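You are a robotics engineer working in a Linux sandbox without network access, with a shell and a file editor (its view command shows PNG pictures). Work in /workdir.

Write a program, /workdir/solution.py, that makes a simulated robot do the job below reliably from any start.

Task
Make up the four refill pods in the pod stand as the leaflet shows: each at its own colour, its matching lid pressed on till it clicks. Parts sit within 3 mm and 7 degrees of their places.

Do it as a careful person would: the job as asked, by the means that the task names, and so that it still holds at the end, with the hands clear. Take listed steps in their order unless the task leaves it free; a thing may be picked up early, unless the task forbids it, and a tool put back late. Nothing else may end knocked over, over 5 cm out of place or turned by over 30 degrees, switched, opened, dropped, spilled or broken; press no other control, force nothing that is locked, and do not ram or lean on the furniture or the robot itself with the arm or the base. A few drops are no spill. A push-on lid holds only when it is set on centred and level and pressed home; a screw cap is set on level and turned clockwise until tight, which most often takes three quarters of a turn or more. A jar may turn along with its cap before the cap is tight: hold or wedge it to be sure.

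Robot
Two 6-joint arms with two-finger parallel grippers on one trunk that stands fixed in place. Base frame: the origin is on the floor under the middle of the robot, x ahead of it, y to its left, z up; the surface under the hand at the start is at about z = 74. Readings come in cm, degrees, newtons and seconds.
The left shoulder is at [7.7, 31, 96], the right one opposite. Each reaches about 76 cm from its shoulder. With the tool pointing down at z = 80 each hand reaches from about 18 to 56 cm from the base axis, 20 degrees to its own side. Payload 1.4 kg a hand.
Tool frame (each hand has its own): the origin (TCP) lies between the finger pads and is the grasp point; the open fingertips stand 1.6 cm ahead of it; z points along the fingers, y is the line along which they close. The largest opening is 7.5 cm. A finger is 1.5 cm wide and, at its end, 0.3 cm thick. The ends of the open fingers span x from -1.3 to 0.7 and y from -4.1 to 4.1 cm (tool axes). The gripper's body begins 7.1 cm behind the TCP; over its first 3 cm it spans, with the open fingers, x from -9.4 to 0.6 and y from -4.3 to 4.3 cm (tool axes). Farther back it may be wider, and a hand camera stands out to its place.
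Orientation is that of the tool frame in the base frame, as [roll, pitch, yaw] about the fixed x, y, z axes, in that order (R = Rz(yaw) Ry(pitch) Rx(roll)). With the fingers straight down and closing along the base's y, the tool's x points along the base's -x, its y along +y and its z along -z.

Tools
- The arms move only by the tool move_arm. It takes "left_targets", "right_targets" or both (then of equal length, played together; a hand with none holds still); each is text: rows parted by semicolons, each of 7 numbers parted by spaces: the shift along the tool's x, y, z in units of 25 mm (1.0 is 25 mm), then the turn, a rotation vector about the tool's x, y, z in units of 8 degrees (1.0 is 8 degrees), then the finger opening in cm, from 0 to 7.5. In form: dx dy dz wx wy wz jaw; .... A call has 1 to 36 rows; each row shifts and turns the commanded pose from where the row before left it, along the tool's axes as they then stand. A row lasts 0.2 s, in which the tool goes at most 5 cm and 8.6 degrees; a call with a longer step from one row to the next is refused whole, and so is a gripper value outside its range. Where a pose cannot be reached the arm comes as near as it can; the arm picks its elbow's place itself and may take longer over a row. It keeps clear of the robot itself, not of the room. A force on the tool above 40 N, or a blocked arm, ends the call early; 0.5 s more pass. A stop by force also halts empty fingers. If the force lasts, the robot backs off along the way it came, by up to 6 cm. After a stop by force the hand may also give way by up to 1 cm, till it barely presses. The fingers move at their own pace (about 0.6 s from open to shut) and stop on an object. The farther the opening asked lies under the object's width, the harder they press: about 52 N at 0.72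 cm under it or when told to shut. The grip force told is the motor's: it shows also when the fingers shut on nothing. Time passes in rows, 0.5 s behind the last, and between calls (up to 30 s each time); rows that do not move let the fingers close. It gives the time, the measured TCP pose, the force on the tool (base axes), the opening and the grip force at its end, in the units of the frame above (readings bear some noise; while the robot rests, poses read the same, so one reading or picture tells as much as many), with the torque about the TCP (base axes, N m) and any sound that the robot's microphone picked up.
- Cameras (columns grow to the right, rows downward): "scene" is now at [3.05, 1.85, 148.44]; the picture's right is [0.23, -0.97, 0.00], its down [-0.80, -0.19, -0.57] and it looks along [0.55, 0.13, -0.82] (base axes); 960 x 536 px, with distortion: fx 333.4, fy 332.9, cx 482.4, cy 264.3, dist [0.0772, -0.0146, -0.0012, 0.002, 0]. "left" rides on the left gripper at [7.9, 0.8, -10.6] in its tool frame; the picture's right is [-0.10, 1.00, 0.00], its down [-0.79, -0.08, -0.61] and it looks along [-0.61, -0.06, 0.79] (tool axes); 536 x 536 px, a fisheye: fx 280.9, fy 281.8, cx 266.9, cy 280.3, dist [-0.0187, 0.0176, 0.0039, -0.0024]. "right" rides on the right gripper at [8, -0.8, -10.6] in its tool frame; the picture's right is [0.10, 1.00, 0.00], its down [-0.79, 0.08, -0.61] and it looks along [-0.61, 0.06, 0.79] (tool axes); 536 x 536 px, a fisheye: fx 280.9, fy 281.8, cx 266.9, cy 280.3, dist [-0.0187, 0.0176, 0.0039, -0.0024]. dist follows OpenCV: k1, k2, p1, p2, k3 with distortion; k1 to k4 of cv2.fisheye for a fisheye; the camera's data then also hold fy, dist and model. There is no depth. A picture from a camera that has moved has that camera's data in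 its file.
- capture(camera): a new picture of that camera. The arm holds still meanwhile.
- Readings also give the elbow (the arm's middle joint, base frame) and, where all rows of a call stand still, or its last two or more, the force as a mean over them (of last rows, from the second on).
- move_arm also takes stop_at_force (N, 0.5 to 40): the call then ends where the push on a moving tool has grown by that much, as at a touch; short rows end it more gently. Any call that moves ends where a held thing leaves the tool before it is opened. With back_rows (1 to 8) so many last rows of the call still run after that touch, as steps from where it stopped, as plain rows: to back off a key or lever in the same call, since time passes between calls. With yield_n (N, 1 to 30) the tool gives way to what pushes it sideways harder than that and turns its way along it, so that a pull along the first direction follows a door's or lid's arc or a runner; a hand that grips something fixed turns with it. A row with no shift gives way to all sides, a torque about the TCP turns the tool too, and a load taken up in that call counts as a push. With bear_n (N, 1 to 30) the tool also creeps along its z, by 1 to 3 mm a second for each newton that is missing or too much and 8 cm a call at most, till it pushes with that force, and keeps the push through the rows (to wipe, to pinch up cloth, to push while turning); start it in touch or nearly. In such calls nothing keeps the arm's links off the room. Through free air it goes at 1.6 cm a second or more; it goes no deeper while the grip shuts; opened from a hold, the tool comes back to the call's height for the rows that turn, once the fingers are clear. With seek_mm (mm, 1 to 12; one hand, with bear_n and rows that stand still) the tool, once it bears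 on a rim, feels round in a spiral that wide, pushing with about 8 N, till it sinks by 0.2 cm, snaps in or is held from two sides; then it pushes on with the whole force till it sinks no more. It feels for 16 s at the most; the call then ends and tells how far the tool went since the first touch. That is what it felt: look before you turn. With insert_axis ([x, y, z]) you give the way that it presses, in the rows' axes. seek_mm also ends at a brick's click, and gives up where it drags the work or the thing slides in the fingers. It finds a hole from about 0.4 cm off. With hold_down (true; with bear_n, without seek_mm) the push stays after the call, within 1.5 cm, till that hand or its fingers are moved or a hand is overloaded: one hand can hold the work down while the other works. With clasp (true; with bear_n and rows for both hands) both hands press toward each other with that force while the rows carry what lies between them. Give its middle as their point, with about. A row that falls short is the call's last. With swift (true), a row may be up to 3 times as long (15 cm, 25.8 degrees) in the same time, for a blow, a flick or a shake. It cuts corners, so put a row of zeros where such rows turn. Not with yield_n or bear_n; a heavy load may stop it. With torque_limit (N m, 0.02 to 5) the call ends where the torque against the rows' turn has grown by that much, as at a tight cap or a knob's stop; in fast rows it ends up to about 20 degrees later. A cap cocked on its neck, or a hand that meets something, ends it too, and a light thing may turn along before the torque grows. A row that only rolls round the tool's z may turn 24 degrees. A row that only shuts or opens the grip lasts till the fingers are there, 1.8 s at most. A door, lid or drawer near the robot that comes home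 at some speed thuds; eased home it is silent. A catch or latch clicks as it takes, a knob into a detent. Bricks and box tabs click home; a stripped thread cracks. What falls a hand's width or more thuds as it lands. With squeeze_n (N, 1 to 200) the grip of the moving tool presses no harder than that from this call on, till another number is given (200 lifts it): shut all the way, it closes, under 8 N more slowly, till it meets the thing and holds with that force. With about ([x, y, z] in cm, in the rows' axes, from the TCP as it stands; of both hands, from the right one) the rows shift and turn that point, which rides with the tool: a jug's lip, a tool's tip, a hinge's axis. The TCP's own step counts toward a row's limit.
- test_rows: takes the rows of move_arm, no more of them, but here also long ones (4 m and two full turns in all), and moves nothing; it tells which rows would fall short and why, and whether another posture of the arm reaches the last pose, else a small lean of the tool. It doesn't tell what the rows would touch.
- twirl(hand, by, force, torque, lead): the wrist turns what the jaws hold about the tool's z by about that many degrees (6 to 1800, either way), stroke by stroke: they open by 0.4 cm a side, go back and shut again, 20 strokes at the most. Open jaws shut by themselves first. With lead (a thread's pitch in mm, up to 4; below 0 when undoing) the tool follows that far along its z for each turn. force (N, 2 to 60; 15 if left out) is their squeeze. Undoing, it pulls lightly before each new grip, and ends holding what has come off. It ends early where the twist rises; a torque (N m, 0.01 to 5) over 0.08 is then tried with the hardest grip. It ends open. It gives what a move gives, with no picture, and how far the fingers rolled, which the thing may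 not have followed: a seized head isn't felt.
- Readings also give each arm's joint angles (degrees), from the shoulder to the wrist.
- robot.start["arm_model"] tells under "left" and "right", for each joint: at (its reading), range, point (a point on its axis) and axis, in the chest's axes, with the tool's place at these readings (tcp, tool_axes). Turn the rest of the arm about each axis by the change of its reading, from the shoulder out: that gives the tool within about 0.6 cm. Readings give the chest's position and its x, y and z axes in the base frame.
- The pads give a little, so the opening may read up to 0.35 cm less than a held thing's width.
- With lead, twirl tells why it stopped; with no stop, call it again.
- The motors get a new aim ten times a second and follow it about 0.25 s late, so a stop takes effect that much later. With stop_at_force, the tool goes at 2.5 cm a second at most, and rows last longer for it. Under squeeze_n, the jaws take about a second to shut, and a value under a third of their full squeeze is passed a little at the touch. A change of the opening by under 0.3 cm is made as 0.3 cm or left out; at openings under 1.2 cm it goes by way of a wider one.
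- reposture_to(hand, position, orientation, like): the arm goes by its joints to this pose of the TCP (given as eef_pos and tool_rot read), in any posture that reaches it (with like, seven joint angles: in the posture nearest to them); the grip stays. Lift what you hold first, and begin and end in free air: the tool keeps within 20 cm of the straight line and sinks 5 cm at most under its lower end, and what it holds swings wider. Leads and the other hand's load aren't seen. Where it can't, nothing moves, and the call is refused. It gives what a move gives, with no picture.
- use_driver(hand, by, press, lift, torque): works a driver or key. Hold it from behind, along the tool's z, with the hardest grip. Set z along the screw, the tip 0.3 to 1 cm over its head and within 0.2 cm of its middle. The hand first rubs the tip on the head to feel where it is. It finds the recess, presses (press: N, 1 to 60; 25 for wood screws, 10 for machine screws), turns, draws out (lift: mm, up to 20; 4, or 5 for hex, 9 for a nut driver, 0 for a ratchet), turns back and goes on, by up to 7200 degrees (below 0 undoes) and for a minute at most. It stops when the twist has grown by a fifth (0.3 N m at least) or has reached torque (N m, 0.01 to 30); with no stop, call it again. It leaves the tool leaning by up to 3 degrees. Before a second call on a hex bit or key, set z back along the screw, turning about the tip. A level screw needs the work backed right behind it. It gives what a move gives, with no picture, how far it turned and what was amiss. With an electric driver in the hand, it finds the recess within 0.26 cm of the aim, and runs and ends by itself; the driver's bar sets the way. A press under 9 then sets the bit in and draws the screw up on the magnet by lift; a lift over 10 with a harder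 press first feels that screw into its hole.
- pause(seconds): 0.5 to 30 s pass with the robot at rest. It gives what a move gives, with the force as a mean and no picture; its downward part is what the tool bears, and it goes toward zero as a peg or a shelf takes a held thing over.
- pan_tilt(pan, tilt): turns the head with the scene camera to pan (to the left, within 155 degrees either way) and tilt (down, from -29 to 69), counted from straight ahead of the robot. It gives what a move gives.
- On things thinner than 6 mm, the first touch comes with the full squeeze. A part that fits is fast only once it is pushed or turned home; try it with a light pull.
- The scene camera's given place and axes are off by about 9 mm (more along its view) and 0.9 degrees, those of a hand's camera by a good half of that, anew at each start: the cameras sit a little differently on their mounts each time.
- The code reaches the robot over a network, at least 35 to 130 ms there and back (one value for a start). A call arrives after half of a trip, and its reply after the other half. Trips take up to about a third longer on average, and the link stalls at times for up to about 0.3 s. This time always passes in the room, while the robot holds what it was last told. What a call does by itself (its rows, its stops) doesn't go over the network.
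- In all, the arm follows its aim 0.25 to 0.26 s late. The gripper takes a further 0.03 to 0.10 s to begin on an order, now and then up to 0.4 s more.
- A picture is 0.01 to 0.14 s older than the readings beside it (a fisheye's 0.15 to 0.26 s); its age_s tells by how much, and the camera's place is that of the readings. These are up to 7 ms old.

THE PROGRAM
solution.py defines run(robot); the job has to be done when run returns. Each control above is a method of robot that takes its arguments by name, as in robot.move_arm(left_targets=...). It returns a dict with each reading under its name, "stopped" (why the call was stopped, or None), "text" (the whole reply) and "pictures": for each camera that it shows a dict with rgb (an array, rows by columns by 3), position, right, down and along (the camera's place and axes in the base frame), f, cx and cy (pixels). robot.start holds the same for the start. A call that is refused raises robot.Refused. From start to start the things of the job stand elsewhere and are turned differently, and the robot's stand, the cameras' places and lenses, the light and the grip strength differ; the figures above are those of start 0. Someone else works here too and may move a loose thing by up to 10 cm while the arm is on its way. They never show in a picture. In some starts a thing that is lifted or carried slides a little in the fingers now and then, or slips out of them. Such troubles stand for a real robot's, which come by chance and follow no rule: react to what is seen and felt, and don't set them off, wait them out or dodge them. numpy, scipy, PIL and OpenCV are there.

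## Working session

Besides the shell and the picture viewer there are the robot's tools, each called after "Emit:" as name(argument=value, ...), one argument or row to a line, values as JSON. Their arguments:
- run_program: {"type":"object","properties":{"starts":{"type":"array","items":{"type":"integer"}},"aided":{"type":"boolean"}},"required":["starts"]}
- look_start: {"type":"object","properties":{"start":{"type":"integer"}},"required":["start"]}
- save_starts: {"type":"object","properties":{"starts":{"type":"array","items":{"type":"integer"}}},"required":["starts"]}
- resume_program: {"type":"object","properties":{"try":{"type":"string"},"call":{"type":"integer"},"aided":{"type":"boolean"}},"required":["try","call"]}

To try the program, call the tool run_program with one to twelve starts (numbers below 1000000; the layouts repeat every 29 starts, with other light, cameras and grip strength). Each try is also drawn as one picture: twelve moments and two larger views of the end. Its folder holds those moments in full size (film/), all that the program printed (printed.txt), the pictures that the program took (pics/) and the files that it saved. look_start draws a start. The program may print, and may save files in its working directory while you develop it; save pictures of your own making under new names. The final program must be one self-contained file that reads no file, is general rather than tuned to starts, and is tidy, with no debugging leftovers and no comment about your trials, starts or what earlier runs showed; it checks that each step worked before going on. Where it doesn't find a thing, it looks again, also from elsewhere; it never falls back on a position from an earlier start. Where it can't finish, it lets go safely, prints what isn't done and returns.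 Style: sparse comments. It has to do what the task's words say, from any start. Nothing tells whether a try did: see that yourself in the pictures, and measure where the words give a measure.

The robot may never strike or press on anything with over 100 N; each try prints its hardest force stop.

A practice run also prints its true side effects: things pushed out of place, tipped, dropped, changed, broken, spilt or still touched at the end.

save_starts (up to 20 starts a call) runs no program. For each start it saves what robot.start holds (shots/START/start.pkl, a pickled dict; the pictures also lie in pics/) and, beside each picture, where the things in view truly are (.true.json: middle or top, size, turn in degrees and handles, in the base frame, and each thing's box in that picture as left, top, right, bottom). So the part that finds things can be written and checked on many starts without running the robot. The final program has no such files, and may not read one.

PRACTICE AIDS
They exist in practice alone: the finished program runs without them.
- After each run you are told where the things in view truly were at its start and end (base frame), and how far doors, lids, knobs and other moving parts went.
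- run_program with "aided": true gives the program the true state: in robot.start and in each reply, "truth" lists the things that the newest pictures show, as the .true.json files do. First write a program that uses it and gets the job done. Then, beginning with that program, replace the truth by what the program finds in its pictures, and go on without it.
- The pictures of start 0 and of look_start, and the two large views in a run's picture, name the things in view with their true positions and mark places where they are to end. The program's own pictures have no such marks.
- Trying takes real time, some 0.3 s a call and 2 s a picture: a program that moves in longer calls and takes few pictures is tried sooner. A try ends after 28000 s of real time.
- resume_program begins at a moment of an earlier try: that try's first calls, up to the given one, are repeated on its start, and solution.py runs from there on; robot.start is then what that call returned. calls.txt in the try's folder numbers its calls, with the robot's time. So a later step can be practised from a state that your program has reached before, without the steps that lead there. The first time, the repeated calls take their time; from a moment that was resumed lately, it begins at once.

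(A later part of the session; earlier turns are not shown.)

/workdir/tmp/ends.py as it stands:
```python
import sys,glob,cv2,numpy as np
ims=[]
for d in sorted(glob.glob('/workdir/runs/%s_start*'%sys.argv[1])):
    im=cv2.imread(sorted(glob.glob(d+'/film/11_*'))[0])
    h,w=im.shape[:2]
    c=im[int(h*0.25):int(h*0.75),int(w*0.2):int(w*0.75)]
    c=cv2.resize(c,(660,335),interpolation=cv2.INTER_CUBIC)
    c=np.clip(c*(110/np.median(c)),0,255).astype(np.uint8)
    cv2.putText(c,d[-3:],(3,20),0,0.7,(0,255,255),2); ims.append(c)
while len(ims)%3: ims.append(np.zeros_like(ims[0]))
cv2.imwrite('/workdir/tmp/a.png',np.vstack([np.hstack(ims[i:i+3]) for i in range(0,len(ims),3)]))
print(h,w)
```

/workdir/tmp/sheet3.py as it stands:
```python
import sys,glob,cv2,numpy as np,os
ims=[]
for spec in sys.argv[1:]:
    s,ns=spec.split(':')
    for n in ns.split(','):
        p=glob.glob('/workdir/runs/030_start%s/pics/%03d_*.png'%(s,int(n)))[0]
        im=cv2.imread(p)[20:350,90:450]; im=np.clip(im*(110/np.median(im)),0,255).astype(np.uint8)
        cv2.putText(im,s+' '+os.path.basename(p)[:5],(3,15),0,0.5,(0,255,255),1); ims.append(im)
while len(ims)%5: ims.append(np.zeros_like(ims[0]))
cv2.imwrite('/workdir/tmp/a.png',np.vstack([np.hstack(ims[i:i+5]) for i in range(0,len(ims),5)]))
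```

View /workdir/tmp/a.png

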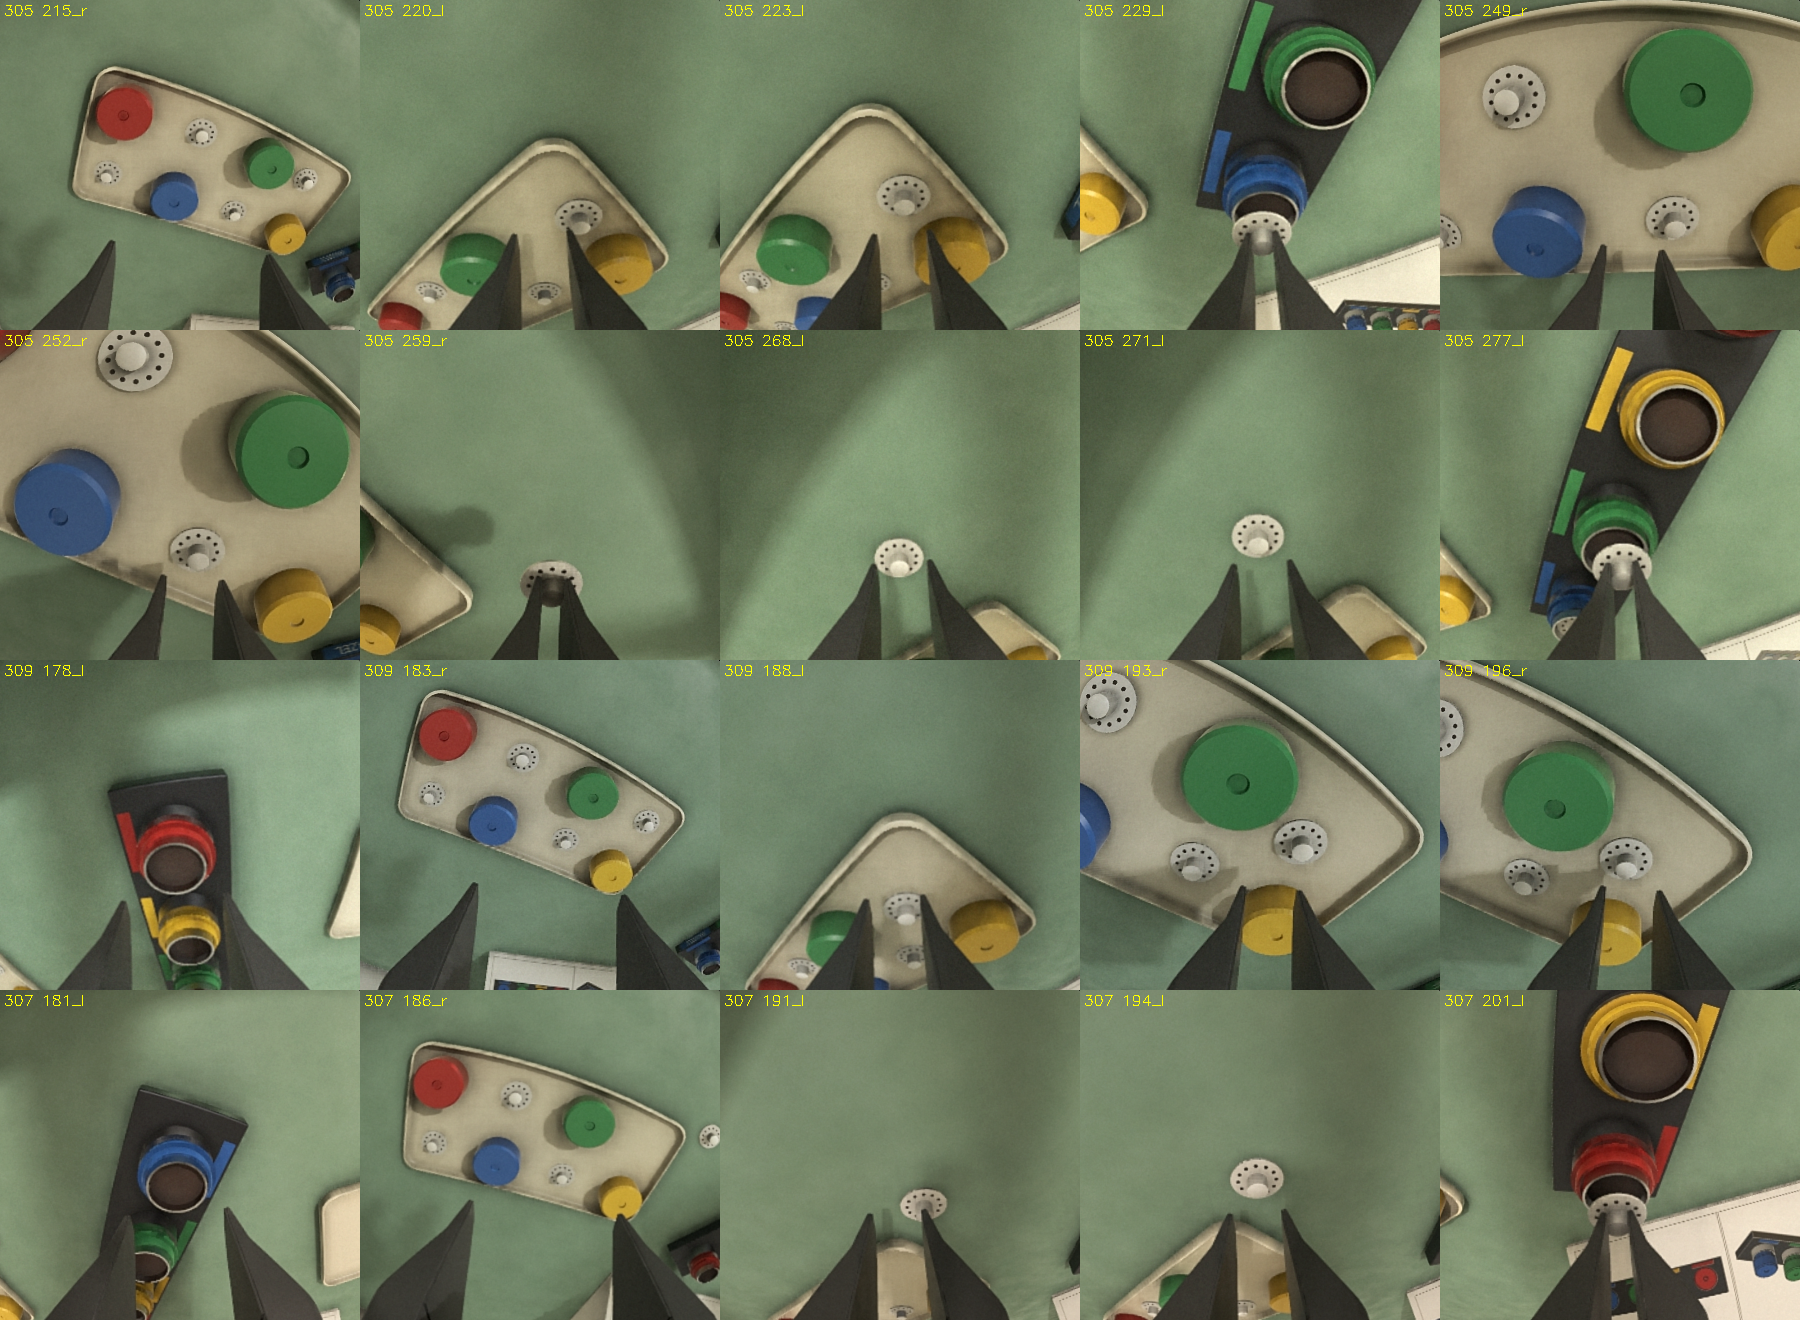

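```bash
cd /workdir && python tmp/sheet3.py 306:9,13,17,21,32 307:186,256,296,299,306 310:261,290,301,306,310 312:199,$(ls runs/030_start312/pics | grep png | awk -F_ '$1>205 && $1<240{printf "%d,", $1}' | cut -d, -f1-4) 2>&1 || python tmp/sheet3.py 306:9,13,17,21,32 307:186,256,296,299,306 310:261,290,301,306,310
```

```text
Traceback (most recent call last):
  File "/workdir/tmp/sheet3.py", line 6, in <module>
    p=glob.glob('/workdir/runs/030_start%s/pics/%03d_*.png'%(s,int(n)))[0]
      ~~~~~~~~~~~~~~~~~~~~~~~~~~~~~~~~~~~~~~~~~~~~~~~~~~~~~~~~~~~~~~~~~^^^
IndexError: list index out of range
```

View /workdir/tmp/a.png

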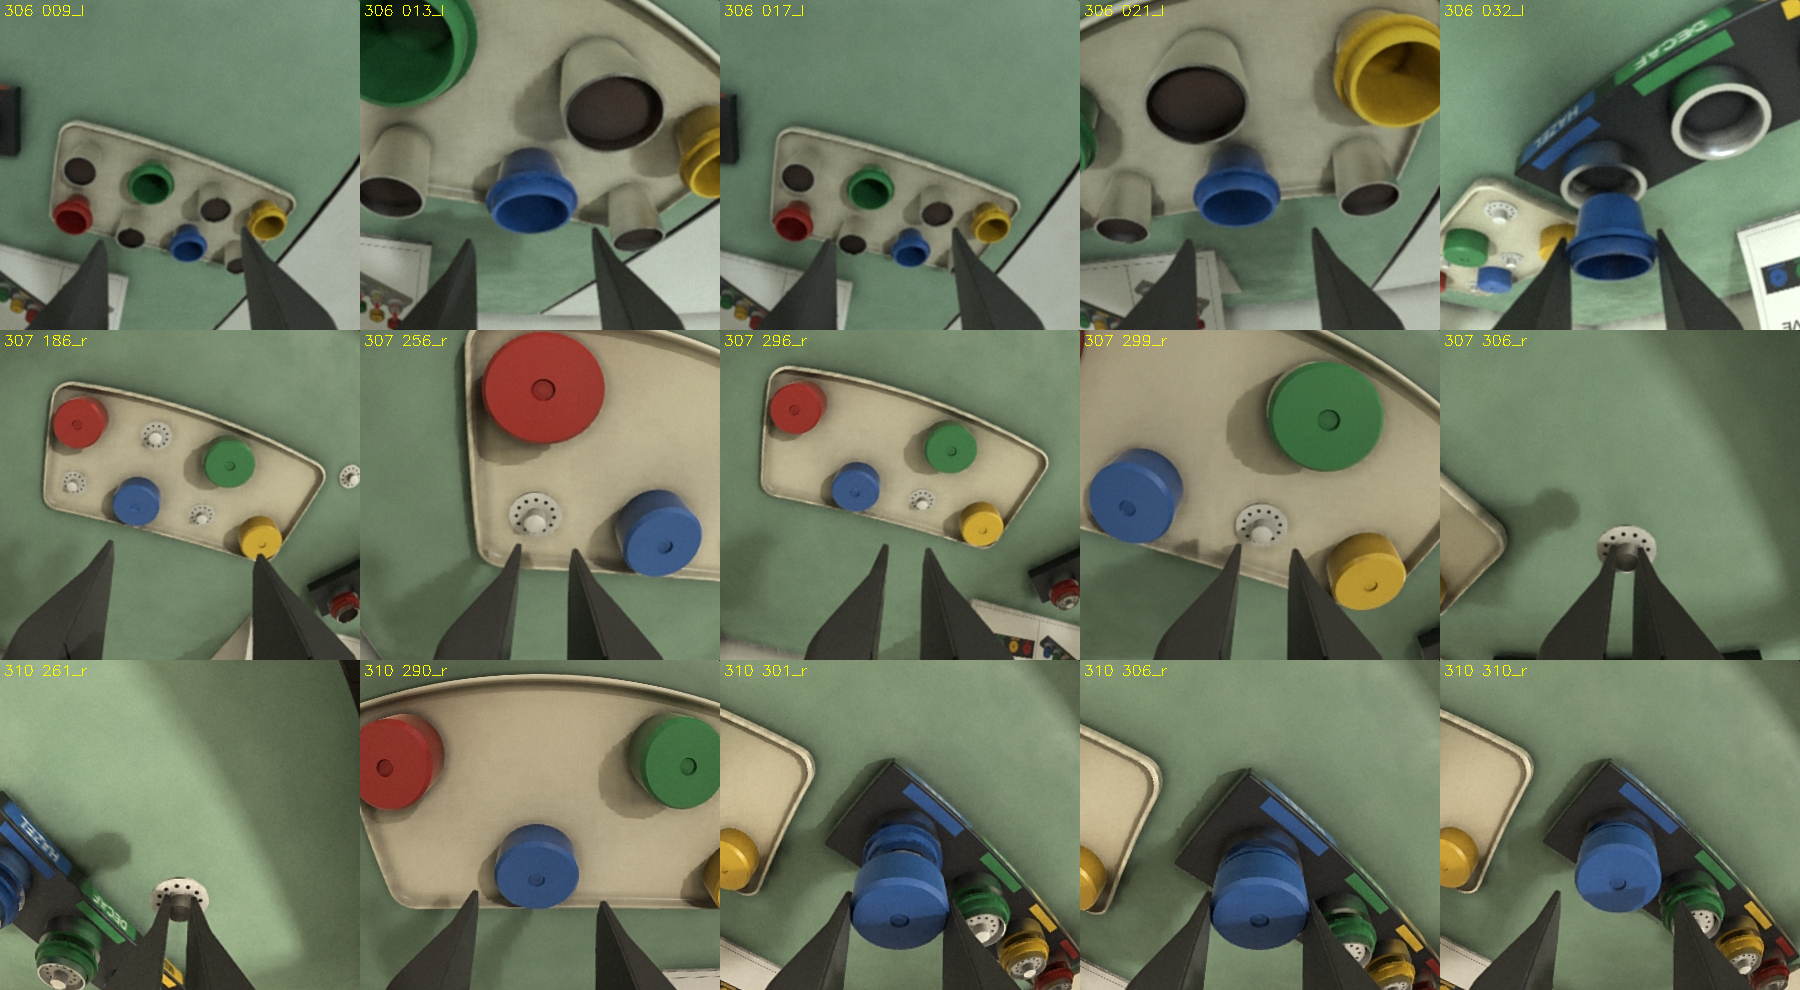

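Emit:
run_program(
  starts=[313,314,315,316,317,318,319,320,321,322,323,324],
  aided=false,
)

```text
start 313: the program ran to its end; ended at 775 s after 495 calls; force stops 0; side effects: none; picture: runs/031_start313/film.png
truly, at the start (base frame, cm): pod stand middle [45.9, 18.7, 75.8], turned -143.0 degrees; pod cup middle [52.4, 38.9, 76.1], turned -2.0 degrees; coffee basket middle [44.1, 53.3, 76.3], turned -172.0 degrees; spreader disc middle [45.5, -6.3, 75.0], turned 7.0 degrees; pod cup middle [45.7, 62.0, 76.1], turned -2.0 degrees; coffee basket middle [44.8, 39.2, 76.3], turned -2.0 degrees; spreader disc middle [43.5, -22.3, 75.0], turned 0.0 degrees; pod cup middle [45.1, 46.8, 76.1], turned -2.0 degrees; coffee basket middle [53.3, 61.7, 76.3], turned -2.0 degrees; spreader disc middle [49.9, -16.4, 75.0], turned 28.0 degrees; pod cup middle [53.0, 54.1, 76.1], turned -2.0 degrees; coffee basket middle [52.7, 46.5, 76.3], turned -2.0 degrees; spreader disc middle [51.1, -29.9, 75.0], turned 0.0 degrees; pod lid middle [43.5, -29.9, 75.6], turned 0.0 degrees; pod lid middle [51.1, -7.1, 75.6], turned 0.0 degrees; pod lid middle [43.5, -14.7, 75.6], turned 0.0 degrees
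truly, at the end (base frame, cm): pod stand middle [45.9, 18.7, 75.8], turned -143.0 degrees; pod cup middle [55.3, 25.7, 77.7], turned -17.0 degrees; pod cup middle [49.1, 21.0, 77.7], turned -53.0 degrees; coffee basket middle [36.6, 11.7, 78.2], turned -48.0 degrees; pod cup middle [42.8, 16.4, 77.7], turned -44.0 degrees; spreader disc middle [36.6, 11.8, 80.1], turned 64.0 degrees; pod cup middle [36.6, 11.7, 77.7], turned -62.0 degrees; pod lid middle [55.3, 25.7, 80.0], turned 93.0 degrees; pod lid middle [49.1, 21.0, 80.1], turned 59.0 degrees; pod lid middle [42.8, 16.4, 80.0], turned 56.0 degrees; pod lid middle [36.6, 11.7, 80.0], turned -18.0 degrees; pod lid tray middle [47.3, -18.5, 74.6], turned -90.0 degrees; pod tray middle [49.1, 50.5, 74.6], turned -92.0 degrees
Trouble: the blue lid did not go in
Trouble: the blue lid did not go in
Trouble: the blue lid did not go in
red pod: made up, lid clicked
yellow pod: made up, lid clicked
green pod: made up, lid clicked
blue pod: made up, lid clicked

start 314: the program ran to its end; ended at 729 s after 472 calls; force stops 0; side effects: none; picture: runs/031_start314/film.png
truly, at the start (base frame, cm): pod stand middle [41.5, 18.0, 75.8], turned 8.0 degrees; pod cup middle [51.2, 38.9, 76.1], turned -7.0 degrees; coffee basket middle [45.5, 54.9, 76.3], turned -7.0 degrees; spreader disc middle [43.5, -7.1, 75.0], turned 0.0 degrees; pod cup middle [46.3, 62.5, 76.1], turned -7.0 degrees; coffee basket middle [43.7, 39.8, 76.3], turned -7.0 degrees; spreader disc middle [43.5, -22.3, 75.0], turned 0.0 degrees; pod cup middle [44.1, 48.3, 76.1], turned -110.0 degrees; coffee basket middle [53.9, 61.6, 76.3], turned -7.0 degrees; spreader disc middle [51.1, -14.7, 75.0], turned 0.0 degrees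; pod cup middle [53.0, 54.0, 76.1], turned -7.0 degrees; coffee basket middle [52.1, 46.5, 76.3], turned -7.0 degrees; spreader disc middle [51.1, -29.9, 75.0], turned 0.0 degrees; pod lid middle [43.5, -29.9, 75.6], turned 0.0 degrees; pod lid middle [51.1, -7.1, 75.6], turned 0.0 degrees; pod lid middle [43.5, -14.7, 75.6], turned 0.0 degrees
truly, at the end (base frame, cm): pod stand middle [41.5, 18.0, 75.8], turned 8.0 degrees; pod cup middle [29.9, 16.5, 77.7], turned -45.0 degrees; pod cup middle [37.6, 17.5, 77.7], turned -63.0 degrees; coffee basket middle [29.9, 16.5, 78.2], turned -48.0 degrees; pod cup middle [45.3, 18.5, 77.7], turned -145.0 degrees; pod cup middle [53.1, 19.6, 77.7], turned -45.0 degrees; spreader disc middle [29.9, 16.5, 80.1], turned 64.0 degrees; pod lid middle [29.9, 16.5, 80.0], turned 65.0 degrees; pod lid middle [37.6, 17.5, 80.0], turned 50.0 degrees; pod lid middle [45.3, 18.5, 80.0], turned 62.0 degrees; pod lid middle [53.1, 19.6, 80.0], turned 77.0 degrees; pod lid tray middle [47.3, -18.5, 74.6], turned -90.0 degrees; pod tray middle [48.8, 50.7, 74.6], turned -97.0 degrees
red pod: made up, lid clicked
yellow pod: made up, lid clicked
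green pod: made up, lid clicked
blue pod: made up, lid clicked

start 315: the program ran to its end; ended at 678 s after 423 calls; force stops 0; side effects: none; picture: runs/031_start315/film.png
truly, at the start (base frame, cm): pod stand middle [45.6, 19.1, 75.8], turned -173.0 degrees; pod cup middle [52.1, 42.3, 76.1], turned 14.0 degrees; coffee basket middle [41.0, 55.2, 76.3], turned 14.0 degrees; spreader disc middle [43.5, -7.1, 75.0], turned 0.0 degrees; pod cup middle [39.2, 62.5, 76.1], turned 14.0 degrees; coffee basket middle [44.7, 40.4, 76.3], turned 14.0 degrees; spreader disc middle [43.5, -22.3, 75.0], turned 0.0 degrees; pod cup middle [42.9, 47.8, 76.1], turned 14.0 degrees; coffee basket middle [46.5, 64.4, 76.3], turned 14.0 degrees; spreader disc middle [52.8, -13.5, 75.0], turned -91.0 degrees; pod cup middle [48.4, 57.0, 76.1], turned 14.0 degrees; coffee basket middle [50.2, 49.6, 76.3], turned 14.0 degrees; spreader disc middle [51.1, -29.9, 75.0], turned 0.0 degrees; pod lid middle [43.5, -29.9, 75.6], turned 0.0 degrees; pod lid middle [51.1, -7.1, 75.6], turned 0.0 degrees; pod lid middle [43.5, -14.7, 75.6], turned 0.0 degrees
truly, at the end (base frame, cm): pod stand middle [45.6, 19.1, 75.8], turned -173.0 degrees; pod cup middle [57.2, 20.4, 77.7], turned -13.0 degrees; pod cup middle [49.5, 19.5, 77.7], turned -46.0 degrees; coffee basket middle [34.0, 17.8, 78.2], turned -25.0 degrees; pod cup middle [41.8, 18.6, 77.7], turned -30.0 degrees; pod cup middle [34.0, 17.7, 77.7], turned -43.0 degrees; spreader disc middle [34.1, 17.8, 80.1], turned 57.0 degrees; pod lid middle [57.2, 20.4, 80.1], turned 90.0 degrees; pod lid middle [49.5, 19.5, 80.0], turned 61.0 degrees; pod lid middle [41.8, 18.6, 80.0], turned 60.0 degrees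; pod lid middle [34.0, 17.7, 80.0], turned 50.0 degrees; pod tray middle [45.6, 52.4, 74.6], turned -76.0 degrees; pod lid tray middle [47.3, -18.5, 74.6], turned -90.0 degrees
red pod: made up, lid clicked
yellow pod: made up, lid clicked
green pod: made up, lid clicked
blue pod: made up, lid clicked

start 316: the program ran to its end; ended at 607 s after 404 calls; force stops 0; side effects: none; picture: runs/031_start316/film.png
truly, at the start (base frame, cm): pod stand middle [40.6, 6.4, 75.8], turned -1.0 degrees; pod cup middle [53.6, 31.6, 76.1], turned 2.0 degrees; coffee basket middle [45.6, 46.6, 76.3], turned 2.0 degrees; spreader disc middle [43.5, -12.1, 75.0], turned 0.0 degrees; pod cup middle [45.3, 54.2, 76.1], turned 2.0 degrees; coffee basket middle [46.0, 31.4, 76.3], turned 2.0 degrees; spreader disc middle [43.5, -27.3, 75.0], turned 0.0 degrees; pod cup middle [45.8, 39.0, 76.1], turned 2.0 degrees; coffee basket middle [52.9, 54.4, 76.3], turned 2.0 degrees; spreader disc middle [51.1, -19.7, 75.0], turned 0.0 degrees; pod cup middle [53.2, 46.8, 76.1], turned 2.0 degrees; coffee basket middle [53.4, 39.2, 76.3], turned 2.0 degrees; spreader disc middle [51.1, -34.9, 75.0], turned 0.0 degrees; pod lid middle [43.5, -34.9, 75.6], turned 0.0 degrees; pod lid middle [51.1, -12.1, 75.6], turned 0.0 degrees; pod lid middle [43.5, -19.7, 75.6], turned 0.0 degrees
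truly, at the end (base frame, cm): pod stand middle [40.6, 6.4, 75.8], turned -1.0 degrees; pod cup middle [29.0, 6.7, 77.7], turned -46.0 degrees; coffee basket middle [36.9, 6.5, 78.2], turned -57.0 degrees; pod cup middle [36.8, 6.5, 77.7], turned -68.0 degrees; pod cup middle [44.6, 6.4, 77.7], turned -43.0 degrees; spreader disc middle [44.5, 6.4, 80.1], turned 33.0 degrees; pod cup middle [52.4, 6.3, 77.7], turned -46.0 degrees; coffee basket middle [44.5, 6.4, 78.2], turned -43.0 degrees; spreader disc middle [36.9, 6.5, 80.1], turned 57.0 degrees; pod lid middle [29.0, 6.7, 80.0], turned 64.0 degrees; pod lid middle [36.8, 6.5, 80.0], turned 28.0 degrees; pod lid middle [44.6, 6.4, 80.0], turned 28.0 degrees; pod lid middle [52.4, 6.3, 80.0], turned 68.0 degrees; pod lid tray middle [47.3, -23.5, 74.6], turned -90.0 degrees; pod tray middle [49.5, 42.9, 74.6], turned -88.0 degrees
red pod: made up, lid clicked
yellow pod: made up, lid clicked
green pod: made up, lid clicked
blue pod: made up, lid clicked

start 317: the program ran to its end; ended at 640 s after 416 calls; force stops 0; side effects: none; picture: runs/031_start317/film.png
truly, at the start (base frame, cm): pod stand middle [40.6, 3.9, 75.8], turned -159.0 degrees; pod cup middle [52.8, 30.8, 76.1], turned 15.0 degrees; coffee basket middle [41.2, 42.1, 76.3], turned -114.0 degrees; spreader disc middle [41.7, -17.9, 75.0], turned -135.0 degrees; pod cup middle [39.4, 50.7, 76.1], turned 15.0 degrees; coffee basket middle [45.5, 28.8, 76.3], turned 15.0 degrees; spreader disc middle [43.5, -32.3, 75.0], turned 0.0 degrees; pod cup middle [43.5, 36.1, 76.1], turned 15.0 degrees; coffee basket middle [46.7, 52.8, 76.3], turned 15.0 degrees; spreader disc middle [51.1, -24.7, 75.0], turned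 0.0 degrees; pod cup middle [48.8, 45.5, 76.1], turned 15.0 degrees; coffee basket middle [52.2, 40.0, 76.3], turned 178.0 degrees; spreader disc middle [51.1, -39.9, 75.0], turned 0.0 degrees; pod lid middle [43.5, -39.9, 75.6], turned 0.0 degrees; pod lid middle [51.1, -17.1, 75.6], turned 0.0 degrees; pod lid middle [43.5, -24.7, 75.6], turned 0.0 degrees
truly, at the end (base frame, cm): pod stand middle [40.6, 3.9, 75.8], turned -159.0 degrees; pod cup middle [51.5, 8.2, 77.7], turned -11.0 degrees; pod cup middle [44.3, 5.4, 77.7], turned -51.0 degrees; coffee basket middle [37.0, 2.5, 78.2], turned -27.0 degrees; spreader disc middle [37.0, 2.5, 80.1], turned 50.0 degrees; pod cup middle [37.0, 2.5, 77.7], turned -38.0 degrees; coffee basket middle [44.3, 5.3, 78.2], turned -50.0 degrees; spreader disc middle [44.3, 5.3, 80.1], turned 35.0 degrees; pod cup middle [29.7, -0.3, 77.7], turned -59.0 degrees; pod lid middle [51.5, 8.2, 80.0], turned 81.0 degrees; pod lid middle [44.3, 5.4, 80.0], turned 28.0 degrees; pod lid middle [37.0, 2.5, 80.0], turned 38.0 degrees; pod lid middle [29.7, -0.3, 80.0], turned 116.0 degrees; pod tray middle [46.1, 40.8, 74.6], turned -75.0 degrees; pod lid tray middle [47.3, -28.5, 74.6], turned -90.0 degrees
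Trouble: the blue lid did not go in
Trouble: the blue lid did not go in
red pod: made up, lid clicked
yellow pod: made up, lid clicked
green pod: made up, lid clicked
blue pod: made up, lid clicked

start 318: the program ran to its end; ended at 743 s after 459 calls; force stops 0; side effects: none; picture: runs/031_start318/film.png
truly, at the start (base frame, cm): pod stand middle [40.5, 18.7, 75.8], turned 130.0 degrees; pod cup middle [51.0, 42.3, 76.1], turned 6.0 degrees; coffee basket middle [41.9, 56.6, 76.3], turned 6.0 degrees; spreader disc middle [43.5, -2.1, 75.0], turned 0.0 degrees; pod cup middle [41.1, 64.2, 76.1], turned 6.0 degrees; coffee basket middle [43.4, 41.5, 76.3], turned 6.0 degrees; spreader disc middle [43.5, -17.3, 75.0], turned 0.0 degrees; pod cup middle [42.7, 49.1, 76.1], turned 6.0 degrees; coffee basket middle [48.7, 65.0, 76.3], turned 6.0 degrees; spreader disc middle [52.8, -10.4, 75.0], turned -49.0 degrees; pod cup middle [49.5, 57.4, 76.1], turned 6.0 degrees; coffee basket middle [50.2, 49.9, 76.3], turned 6.0 degrees; spreader disc middle [51.1, -24.9, 75.0], turned 0.0 degrees; pod lid middle [43.5, -24.9, 75.6], turned 0.0 degrees; pod lid middle [51.8, -3.1, 75.6], turned 171.0 degrees; pod lid middle [43.5, -9.7, 75.6], turned 0.0 degrees
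truly, at the end (base frame, cm): pod stand middle [40.5, 18.7, 75.8], turned 130.0 degrees; pod cup middle [48.0, 9.7, 77.7], turned -37.0 degrees; pod cup middle [43.0, 15.7, 77.7], turned -60.0 degrees; pod cup middle [38.0, 21.7, 77.7], turned -35.0 degrees; pod cup middle [32.9, 27.7, 77.7], turned -33.0 degrees; pod lid middle [48.0, 9.7, 80.0], turned 65.0 degrees; pod lid middle [43.0, 15.7, 80.0], turned -142.0 degrees; pod lid middle [38.0, 21.7, 80.0], turned 33.0 degrees; pod lid middle [32.9, 27.7, 80.0], turned 78.0 degrees; pod tray middle [46.1, 53.3, 74.6], turned -84.0 degrees; pod lid tray middle [47.3, -13.5, 74.6], turned -90.0 degrees
red pod: made up, lid clicked
yellow pod: made up, lid clicked
green pod: made up, lid clicked
blue pod: made up, lid clicked

start 319: the program ran to its end; ended at 788 s after 484 calls; force stops 0; side effects: none; picture: runs/031_start319/film.png
truly, at the start (base frame, cm): pod stand middle [48.1, 19.7, 75.8], turned 172.0 degrees; pod cup middle [57.4, 43.5, 76.1], turned 8.0 degrees; coffee basket middle [46.9, 56.2, 76.3], turned 162.0 degrees; spreader disc middle [47.3, -2.0, 75.0], turned -21.0 degrees; pod cup middle [46.8, 65.1, 76.1], turned 8.0 degrees; coffee basket middle [49.9, 42.5, 76.3], turned 8.0 degrees; spreader disc middle [48.5, -17.3, 75.0], turned 0.0 degrees; pod cup middle [48.9, 50.0, 76.1], turned 8.0 degrees; coffee basket middle [54.4, 66.1, 76.3], turned 8.0 degrees; spreader disc middle [56.1, -9.7, 75.0], turned 0.0 degrees; pod cup middle [55.4, 58.6, 76.1], turned 8.0 degrees; coffee basket middle [56.4, 51.0, 76.3], turned 8.0 degrees; spreader disc middle [56.1, -24.9, 75.0], turned 0.0 degrees; pod lid middle [48.5, -24.9, 75.6], turned 0.0 degrees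; pod lid middle [56.1, -2.1, 75.6], turned 0.0 degrees; pod lid middle [48.5, -9.7, 75.6], turned 0.0 degrees
truly, at the end (base frame, cm): pod stand middle [48.1, 19.7, 75.8], turned 172.0 degrees; pod cup middle [59.7, 18.1, 77.7], turned -18.0 degrees; pod cup middle [51.9, 19.1, 77.7], turned -47.0 degrees; pod cup middle [44.2, 20.3, 77.7], turned -30.0 degrees; pod cup middle [36.5, 21.3, 77.7], turned -39.0 degrees; pod lid middle [59.7, 18.1, 80.0], turned 80.0 degrees; pod lid middle [51.9, 19.1, 80.0], turned 55.0 degrees; pod lid middle [44.2, 20.3, 80.0], turned 59.0 degrees; pod lid middle [36.5, 21.3, 80.0], turned 68.0 degrees; pod tray middle [52.1, 54.3, 74.6], turned -82.0 degrees; pod lid tray middle [52.3, -13.5, 74.6], turned -90.0 degrees
red pod: made up, lid clicked
yellow pod: made up, lid clicked
green pod: made up, lid clicked
blue pod: made up, lid clicked

start 320: the program ran to its end; ended at 694 s after 453 calls; force stops 0; side effects: none; picture: runs/031_start320/film.png
truly, at the start (base frame, cm): pod stand middle [48.7, 20.0, 75.8], turned -76.0 degrees; pod cup middle [54.0, 45.7, 76.1], turned 0.0 degrees; coffee basket middle [46.3, 60.9, 76.3], turned 0.0 degrees; spreader disc middle [43.5, -2.1, 75.0], turned 0.0 degrees; pod cup middle [46.3, 68.5, 76.1], turned 0.0 degrees; coffee basket middle [46.4, 45.7, 76.3], turned 0.0 degrees; spreader disc middle [43.5, -17.3, 75.0], turned 0.0 degrees; pod cup middle [46.4, 53.3, 76.1], turned 0.0 degrees; coffee basket middle [53.9, 68.5, 76.3], turned 0.0 degrees; spreader disc middle [51.1, -9.7, 75.0], turned 0.0 degrees; pod cup middle [53.9, 60.9, 76.1], turned 0.0 degrees; coffee basket middle [54.0, 53.3, 76.3], turned 0.0 degrees; spreader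 disc middle [51.1, -24.9, 75.0], turned 0.0 degrees; pod lid middle [43.5, -24.9, 75.6], turned 0.0 degrees; pod lid middle [51.1, -2.1, 75.6], turned 0.0 degrees; pod lid middle [43.5, -9.7, 75.6], turned 0.0 degrees
truly, at the end (base frame, cm): pod stand middle [48.7, 20.0, 75.8], turned -76.0 degrees; pod cup middle [45.9, 31.3, 77.7], turned -16.0 degrees; pod cup middle [47.8, 23.8, 77.7], turned -50.0 degrees; pod cup middle [49.7, 16.2, 77.7], turned -49.0 degrees; pod cup middle [51.5, 8.6, 77.7], turned -55.0 degrees; pod lid middle [45.9, 31.3, 80.0], turned 92.0 degrees; pod lid middle [47.8, 23.8, 80.0], turned 59.0 degrees; pod lid middle [49.7, 16.1, 80.1], turned 34.0 degrees; pod lid middle [51.5, 8.6, 80.0], turned 58.0 degrees; pod lid tray middle [47.3, -13.5, 74.6], turned -90.0 degrees; pod tray middle [50.1, 57.1, 74.6], turned -90.0 degrees
red pod: made up, lid clicked
yellow pod: made up, lid clicked
green pod: made up, lid clicked
blue pod: made up, lid clicked

start 321: the program ran to its end; ended at 667 s after 443 calls; force stops 0; side effects: none; picture: runs/031_start321/film.png
truly, at the start (base frame, cm): pod stand middle [42.2, 15.7, 75.8], turned 98.0 degrees; pod cup middle [51.4, 40.0, 76.1], turned -2.0 degrees; coffee basket middle [42.9, 55.2, 76.3], turned -14.0 degrees; spreader disc middle [44.2, -6.8, 75.0], turned 174.0 degrees; pod cup middle [44.6, 63.0, 76.1], turned -2.0 degrees; coffee basket middle [43.8, 40.3, 76.3], turned -2.0 degrees; spreader disc middle [43.8, -22.2, 75.0], turned 3.0 degrees; pod cup middle [44.1, 47.9, 76.1], turned -2.0 degrees; coffee basket middle [52.2, 62.8, 76.3], turned -2.0 degrees; spreader disc middle [51.0, -14.2, 75.0], turned 3.0 degrees; pod cup middle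 [51.9, 55.2, 76.1], turned -2.0 degrees; coffee basket middle [51.7, 47.6, 76.3], turned -2.0 degrees; spreader disc middle [51.8, -29.4, 75.0], turned 3.0 degrees; pod lid middle [44.2, -29.8, 75.6], turned 3.0 degrees; pod lid middle [50.6, -6.6, 75.6], turned 3.0 degrees; pod lid middle [43.4, -14.6, 75.6], turned 3.0 degrees
truly, at the end (base frame, cm): pod stand middle [42.2, 15.7, 75.8], turned 98.0 degrees; pod cup middle [43.9, 4.2, 77.7], turned -51.0 degrees; pod cup middle [42.7, 11.8, 77.7], turned -68.0 degrees; pod cup middle [41.6, 19.5, 77.7], turned -44.0 degrees; pod cup middle [40.4, 27.3, 77.7], turned -37.0 degrees; pod lid middle [43.9, 4.2, 80.0], turned 47.0 degrees; pod lid middle [42.7, 11.8, 80.1], turned 24.0 degrees; pod lid middle [41.6, 19.5, 80.0], turned 34.0 degrees; pod lid middle [40.4, 27.3, 80.0], turned 86.0 degrees; pod lid tray middle [47.4, -18.2, 74.6], turned -87.0 degrees; pod tray middle [48.0, 51.5, 74.6], turned -92.0 degrees
Trouble: the green lid did not go in
red pod: made up, lid clicked
yellow pod: made up, lid clicked
green pod: made up, lid clicked
blue pod: made up, lid clicked

start 322: the program ran to its end; ended at 761 s after 463 calls; force stops 0; side effects: none; picture: runs/031_start322/film.png
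truly, at the start (base frame, cm): pod stand middle [47.6, 14.9, 75.8], turned -99.0 degrees; pod cup middle [59.8, 41.3, 76.1], turned 12.0 degrees; coffee basket middle [49.2, 54.6, 76.3], turned 12.0 degrees; spreader disc middle [48.5, -7.1, 75.0], turned 0.0 degrees; pod cup middle [47.6, 62.0, 76.1], turned 12.0 degrees; coffee basket middle [52.4, 39.7, 76.3], turned 12.0 degrees; spreader disc middle [48.5, -22.3, 75.0], turned 0.0 degrees; pod cup middle [50.8, 47.2, 76.1], turned 12.0 degrees; coffee basket middle [55.1, 63.6, 76.3], turned 12.0 degrees; spreader disc middle [57.3, -14.9, 75.0], turned -132.0 degrees; pod cup middle [56.6, 56.2, 76.1], turned 12.0 degrees; coffee basket middle [58.2, 48.8, 76.3], turned 12.0 degrees; spreader disc middle [56.1, -29.9, 75.0], turned 0.0 degrees; pod lid middle [48.5, -29.9, 75.6], turned 0.0 degrees; pod lid middle [56.1, -7.1, 75.6], turned 0.0 degrees; pod lid middle [48.5, -14.7, 75.6], turned 0.0 degrees
truly, at the end (base frame, cm): pod stand middle [47.6, 14.9, 75.8], turned -99.0 degrees; pod cup middle [49.5, 26.4, 77.7], turned -7.0 degrees; pod cup middle [48.2, 18.8, 77.7], turned -42.0 degrees; pod cup middle [47.0, 11.0, 77.7], turned -36.0 degrees; pod cup middle [45.8, 3.3, 77.7], turned -47.0 degrees; pod lid middle [49.5, 26.4, 80.0], turned 90.0 degrees; pod lid middle [48.2, 18.8, 80.0], turned 56.0 degrees; pod lid middle [47.0, 11.0, 80.0], turned 52.0 degrees; pod lid middle [45.8, 3.3, 80.0], turned 28.0 degrees; pod lid tray middle [52.3, -18.5, 74.6], turned -90.0 degrees; pod tray middle [53.7, 51.7, 74.6], turned -78.0 degrees
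Trouble: a disc has left its place
Trouble: the disc slipped out of the hand
red pod: made up, lid clicked
yellow pod: made up, lid clicked
green pod: made up, lid clicked
blue pod: made up, lid clicked

start 323: the program ran to its end; ended at 699 s after 448 calls; force stops 0; side effects: none; picture: runs/031_start323/film.png
truly, at the start (base frame, cm): pod stand middle [43.4, 10.1, 75.8], turned -154.0 degrees; pod cup middle [52.8, 31.3, 76.1], turned -2.0 degrees; coffee basket middle [45.8, 48.3, 76.3], turned -79.0 degrees; spreader disc middle [43.5, -12.1, 75.0], turned 0.0 degrees; pod cup middle [45.9, 54.3, 76.1], turned -2.0 degrees; coffee basket middle [45.2, 31.5, 76.3], turned -2.0 degrees; spreader disc middle [43.5, -27.3, 75.0], turned 0.0 degrees; pod cup middle [45.4, 39.1, 76.1], turned -2.0 degrees; coffee basket middle [53.5, 54.1, 76.3], turned -2.0 degrees; spreader disc middle [51.1, -19.7, 75.0], turned 0.0 degrees; pod cup middle [53.2, 46.5, 76.1], turned -2.0 degrees; coffee basket middle [53.0, 38.9, 76.3], turned -2.0 degrees; spreader disc middle [51.1, -34.9, 75.0], turned 0.0 degrees; pod lid middle [43.5, -34.9, 75.6], turned 0.0 degrees; pod lid middle [51.1, -12.1, 75.6], turned 0.0 degrees; pod lid middle [43.5, -19.7, 75.6], turned 0.0 degrees
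truly, at the end (base frame, cm): pod stand middle [43.4, 10.1, 75.8], turned -154.0 degrees; pod cup middle [53.9, 15.2, 77.7], turned -20.0 degrees; coffee basket middle [33.0, 5.0, 78.2], turned -147.0 degrees; pod cup middle [46.9, 11.8, 77.7], turned -73.0 degrees; coffee basket middle [39.9, 8.4, 78.2], turned -33.0 degrees; spreader disc middle [33.0, 5.1, 80.1], turned 49.0 degrees; pod cup middle [40.0, 8.4, 77.7], turned -46.0 degrees; pod cup middle [33.0, 5.0, 77.7], turned -63.0 degrees; spreader disc middle [39.9, 8.4, 80.1], turned 55.0 degrees; pod lid middle [53.9, 15.2, 80.0], turned 85.0 degrees; pod lid middle [46.9, 11.8, 80.0], turned 52.0 degrees; pod lid middle [40.0, 8.4, 80.0], turned 34.0 degrees; pod lid middle [33.0, 5.0, 80.0], turned 48.0 degrees; pod lid tray middle [47.3, -23.5, 74.6], turned -90.0 degrees; pod tray middle [49.3, 42.8, 74.6], turned -92.0 degrees
red pod: made up, lid clicked
yellow pod: made up, lid clicked
green pod: made up, lid clicked
blue pod: made up, lid clicked

start 324: the program ran to its end; ended at 785 s after 497 calls; force stops 0; side effects: none; picture: runs/031_start324/film.png
truly, at the start (base frame, cm): pod stand middle [45.4, 17.4, 75.8], turned 137.0 degrees; pod cup middle [50.1, 37.3, 76.1], turned 1.0 degrees; coffee basket middle [42.3, 52.4, 76.3], turned 1.0 degrees; spreader disc middle [43.5, -7.1, 75.0], turned 0.0 degrees; pod cup middle [42.2, 60.0, 76.1], turned 1.0 degrees; coffee basket middle [42.5, 37.2, 76.3], turned 1.0 degrees; spreader disc middle [43.5, -22.3, 75.0], turned 0.0 degrees; pod cup middle [42.4, 44.8, 76.1], turned 1.0 degrees; coffee basket middle [49.8, 60.1, 76.3], turned 1.0 degrees; spreader disc middle [51.1, -14.7, 75.0], turned 0.0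 degrees; pod cup middle [49.9, 52.5, 76.1], turned 1.0 degrees; coffee basket middle [50.0, 44.9, 76.3], turned 1.0 degrees; spreader disc middle [51.1, -29.9, 75.0], turned 0.0 degrees; pod lid middle [43.5, -29.9, 75.6], turned 0.0 degrees; pod lid middle [51.1, -7.1, 75.6], turned 0.0 degrees; pod lid middle [43.5, -14.7, 75.6], turned 0.0 degrees
truly, at the end (base frame, cm): pod stand middle [45.4, 17.4, 75.8], turned 137.0 degrees; pod cup middle [54.1, 9.5, 77.7], turned -31.0 degrees; pod cup middle [48.3, 14.8, 77.7], turned -58.0 degrees; pod cup middle [42.6, 20.0, 77.7], turned -36.0 degrees; pod cup middle [36.8, 25.4, 77.7], turned -35.0 degrees; pod lid middle [54.1, 9.5, 80.0], turned 101.0 degrees; pod lid middle [48.3, 14.8, 80.0], turned 81.0 degrees; pod lid middle [42.6, 20.0, 80.0], turned 29.0 degrees; pod lid middle [36.8, 25.4, 80.0], turned 48.0 degrees; pod tray middle [46.2, 48.6, 74.6], turned -89.0 degrees; pod lid tray middle [47.3, -18.5, 74.6], turned -90.0 degrees
Trouble: a lid has left its place
Trouble: a lid has left its place
red pod: made up, lid clicked
yellow pod: made up, lid clicked
green pod: made up, lid clicked
blue pod: made up, lid clicked
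```

```bash
cd /workdir && python tmp/ends.py 031; for s in 312 313 317; do r=$(ls -d runs/03[01]_start$s); echo $s; ls $r/pics | grep png | tail -32 | tr '\n' ' ' | sed 's/_left.png/l/g; s/_right.png/r/g'; echo; done
```

```text
400 640
312
435l 441r 445r 451r 459l 466l 469l 479l 483l 494r 500r 503r 511r 515r 526r 532r 536r 543r 547r 553r 558r 562r 570r 574r 577r 585r 594r 598l 604l 608l 616l 620l 
313
331r 338r 347l 353l 356l 365l 370l 381r 388r 396l 403l 406l 413l 419r 426r 434l 437l 443l 447l 458l 462l 473r 479r 482r 490r 493r 507r 511r 524r 527r 535r 539r 
317
261r 270r 273r 280r 284r 292r 296r 302r 311l 317l 320l 326l 331l 342r 348r 351r 363r 367r 377r 384r 387r 394r 398r 408r 414r 417r 431r 435r 443r 446r 452r 456r 
```

View /workdir/tmp/a.png

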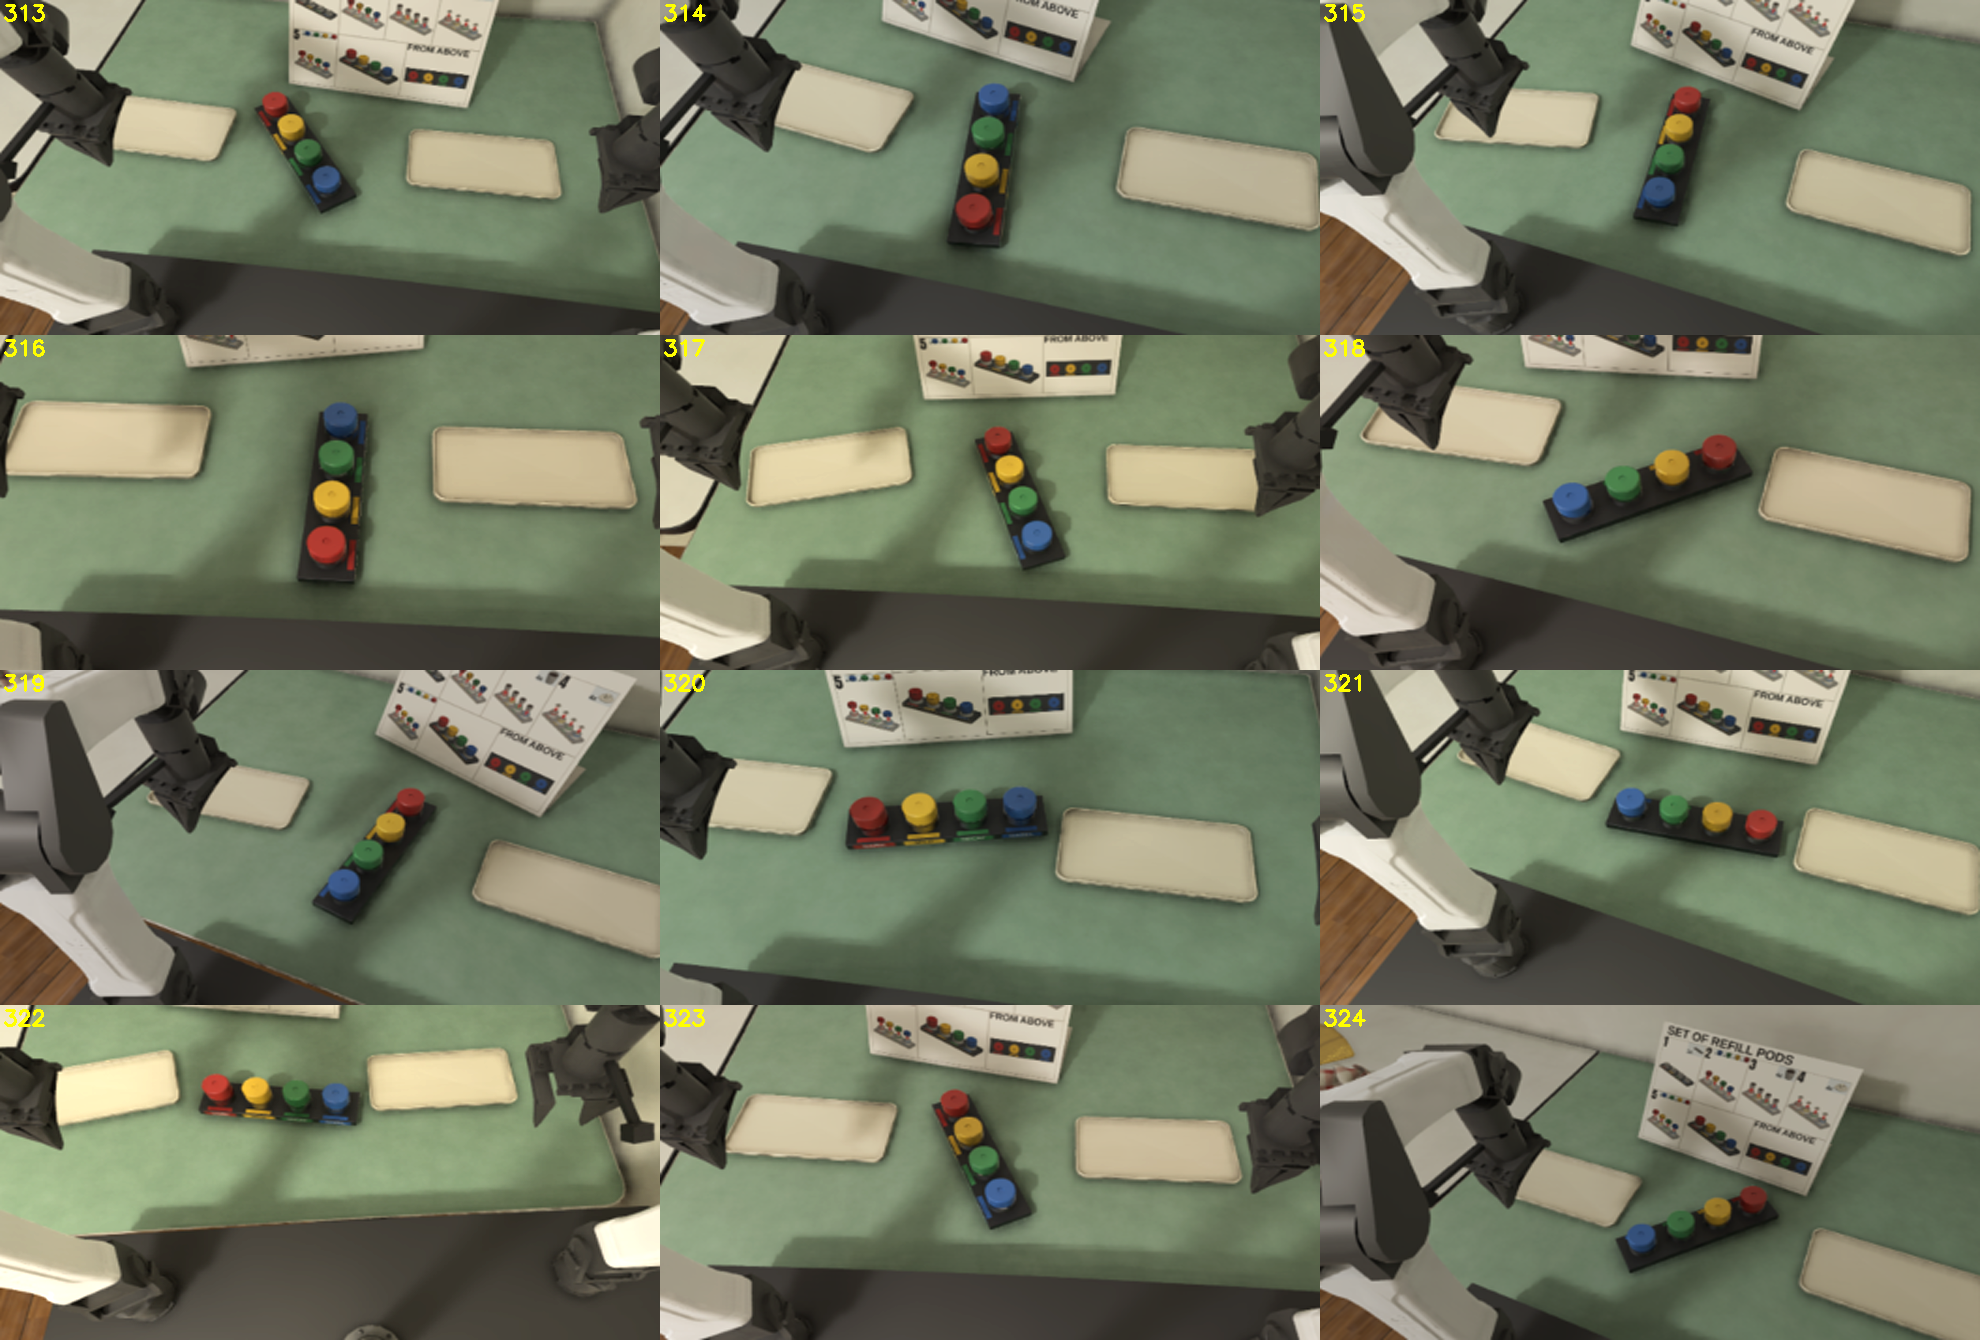

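```bash
cd /workdir && sed -i "s#runs/030_start#runs/0??_start#" tmp/sheet3.py && python tmp/sheet3.py 313:473,479,482,490,493,507,511,524,527,535 317:408,414,417,431,435,443,446,452 312:532,536
```

```text
(no output)
```

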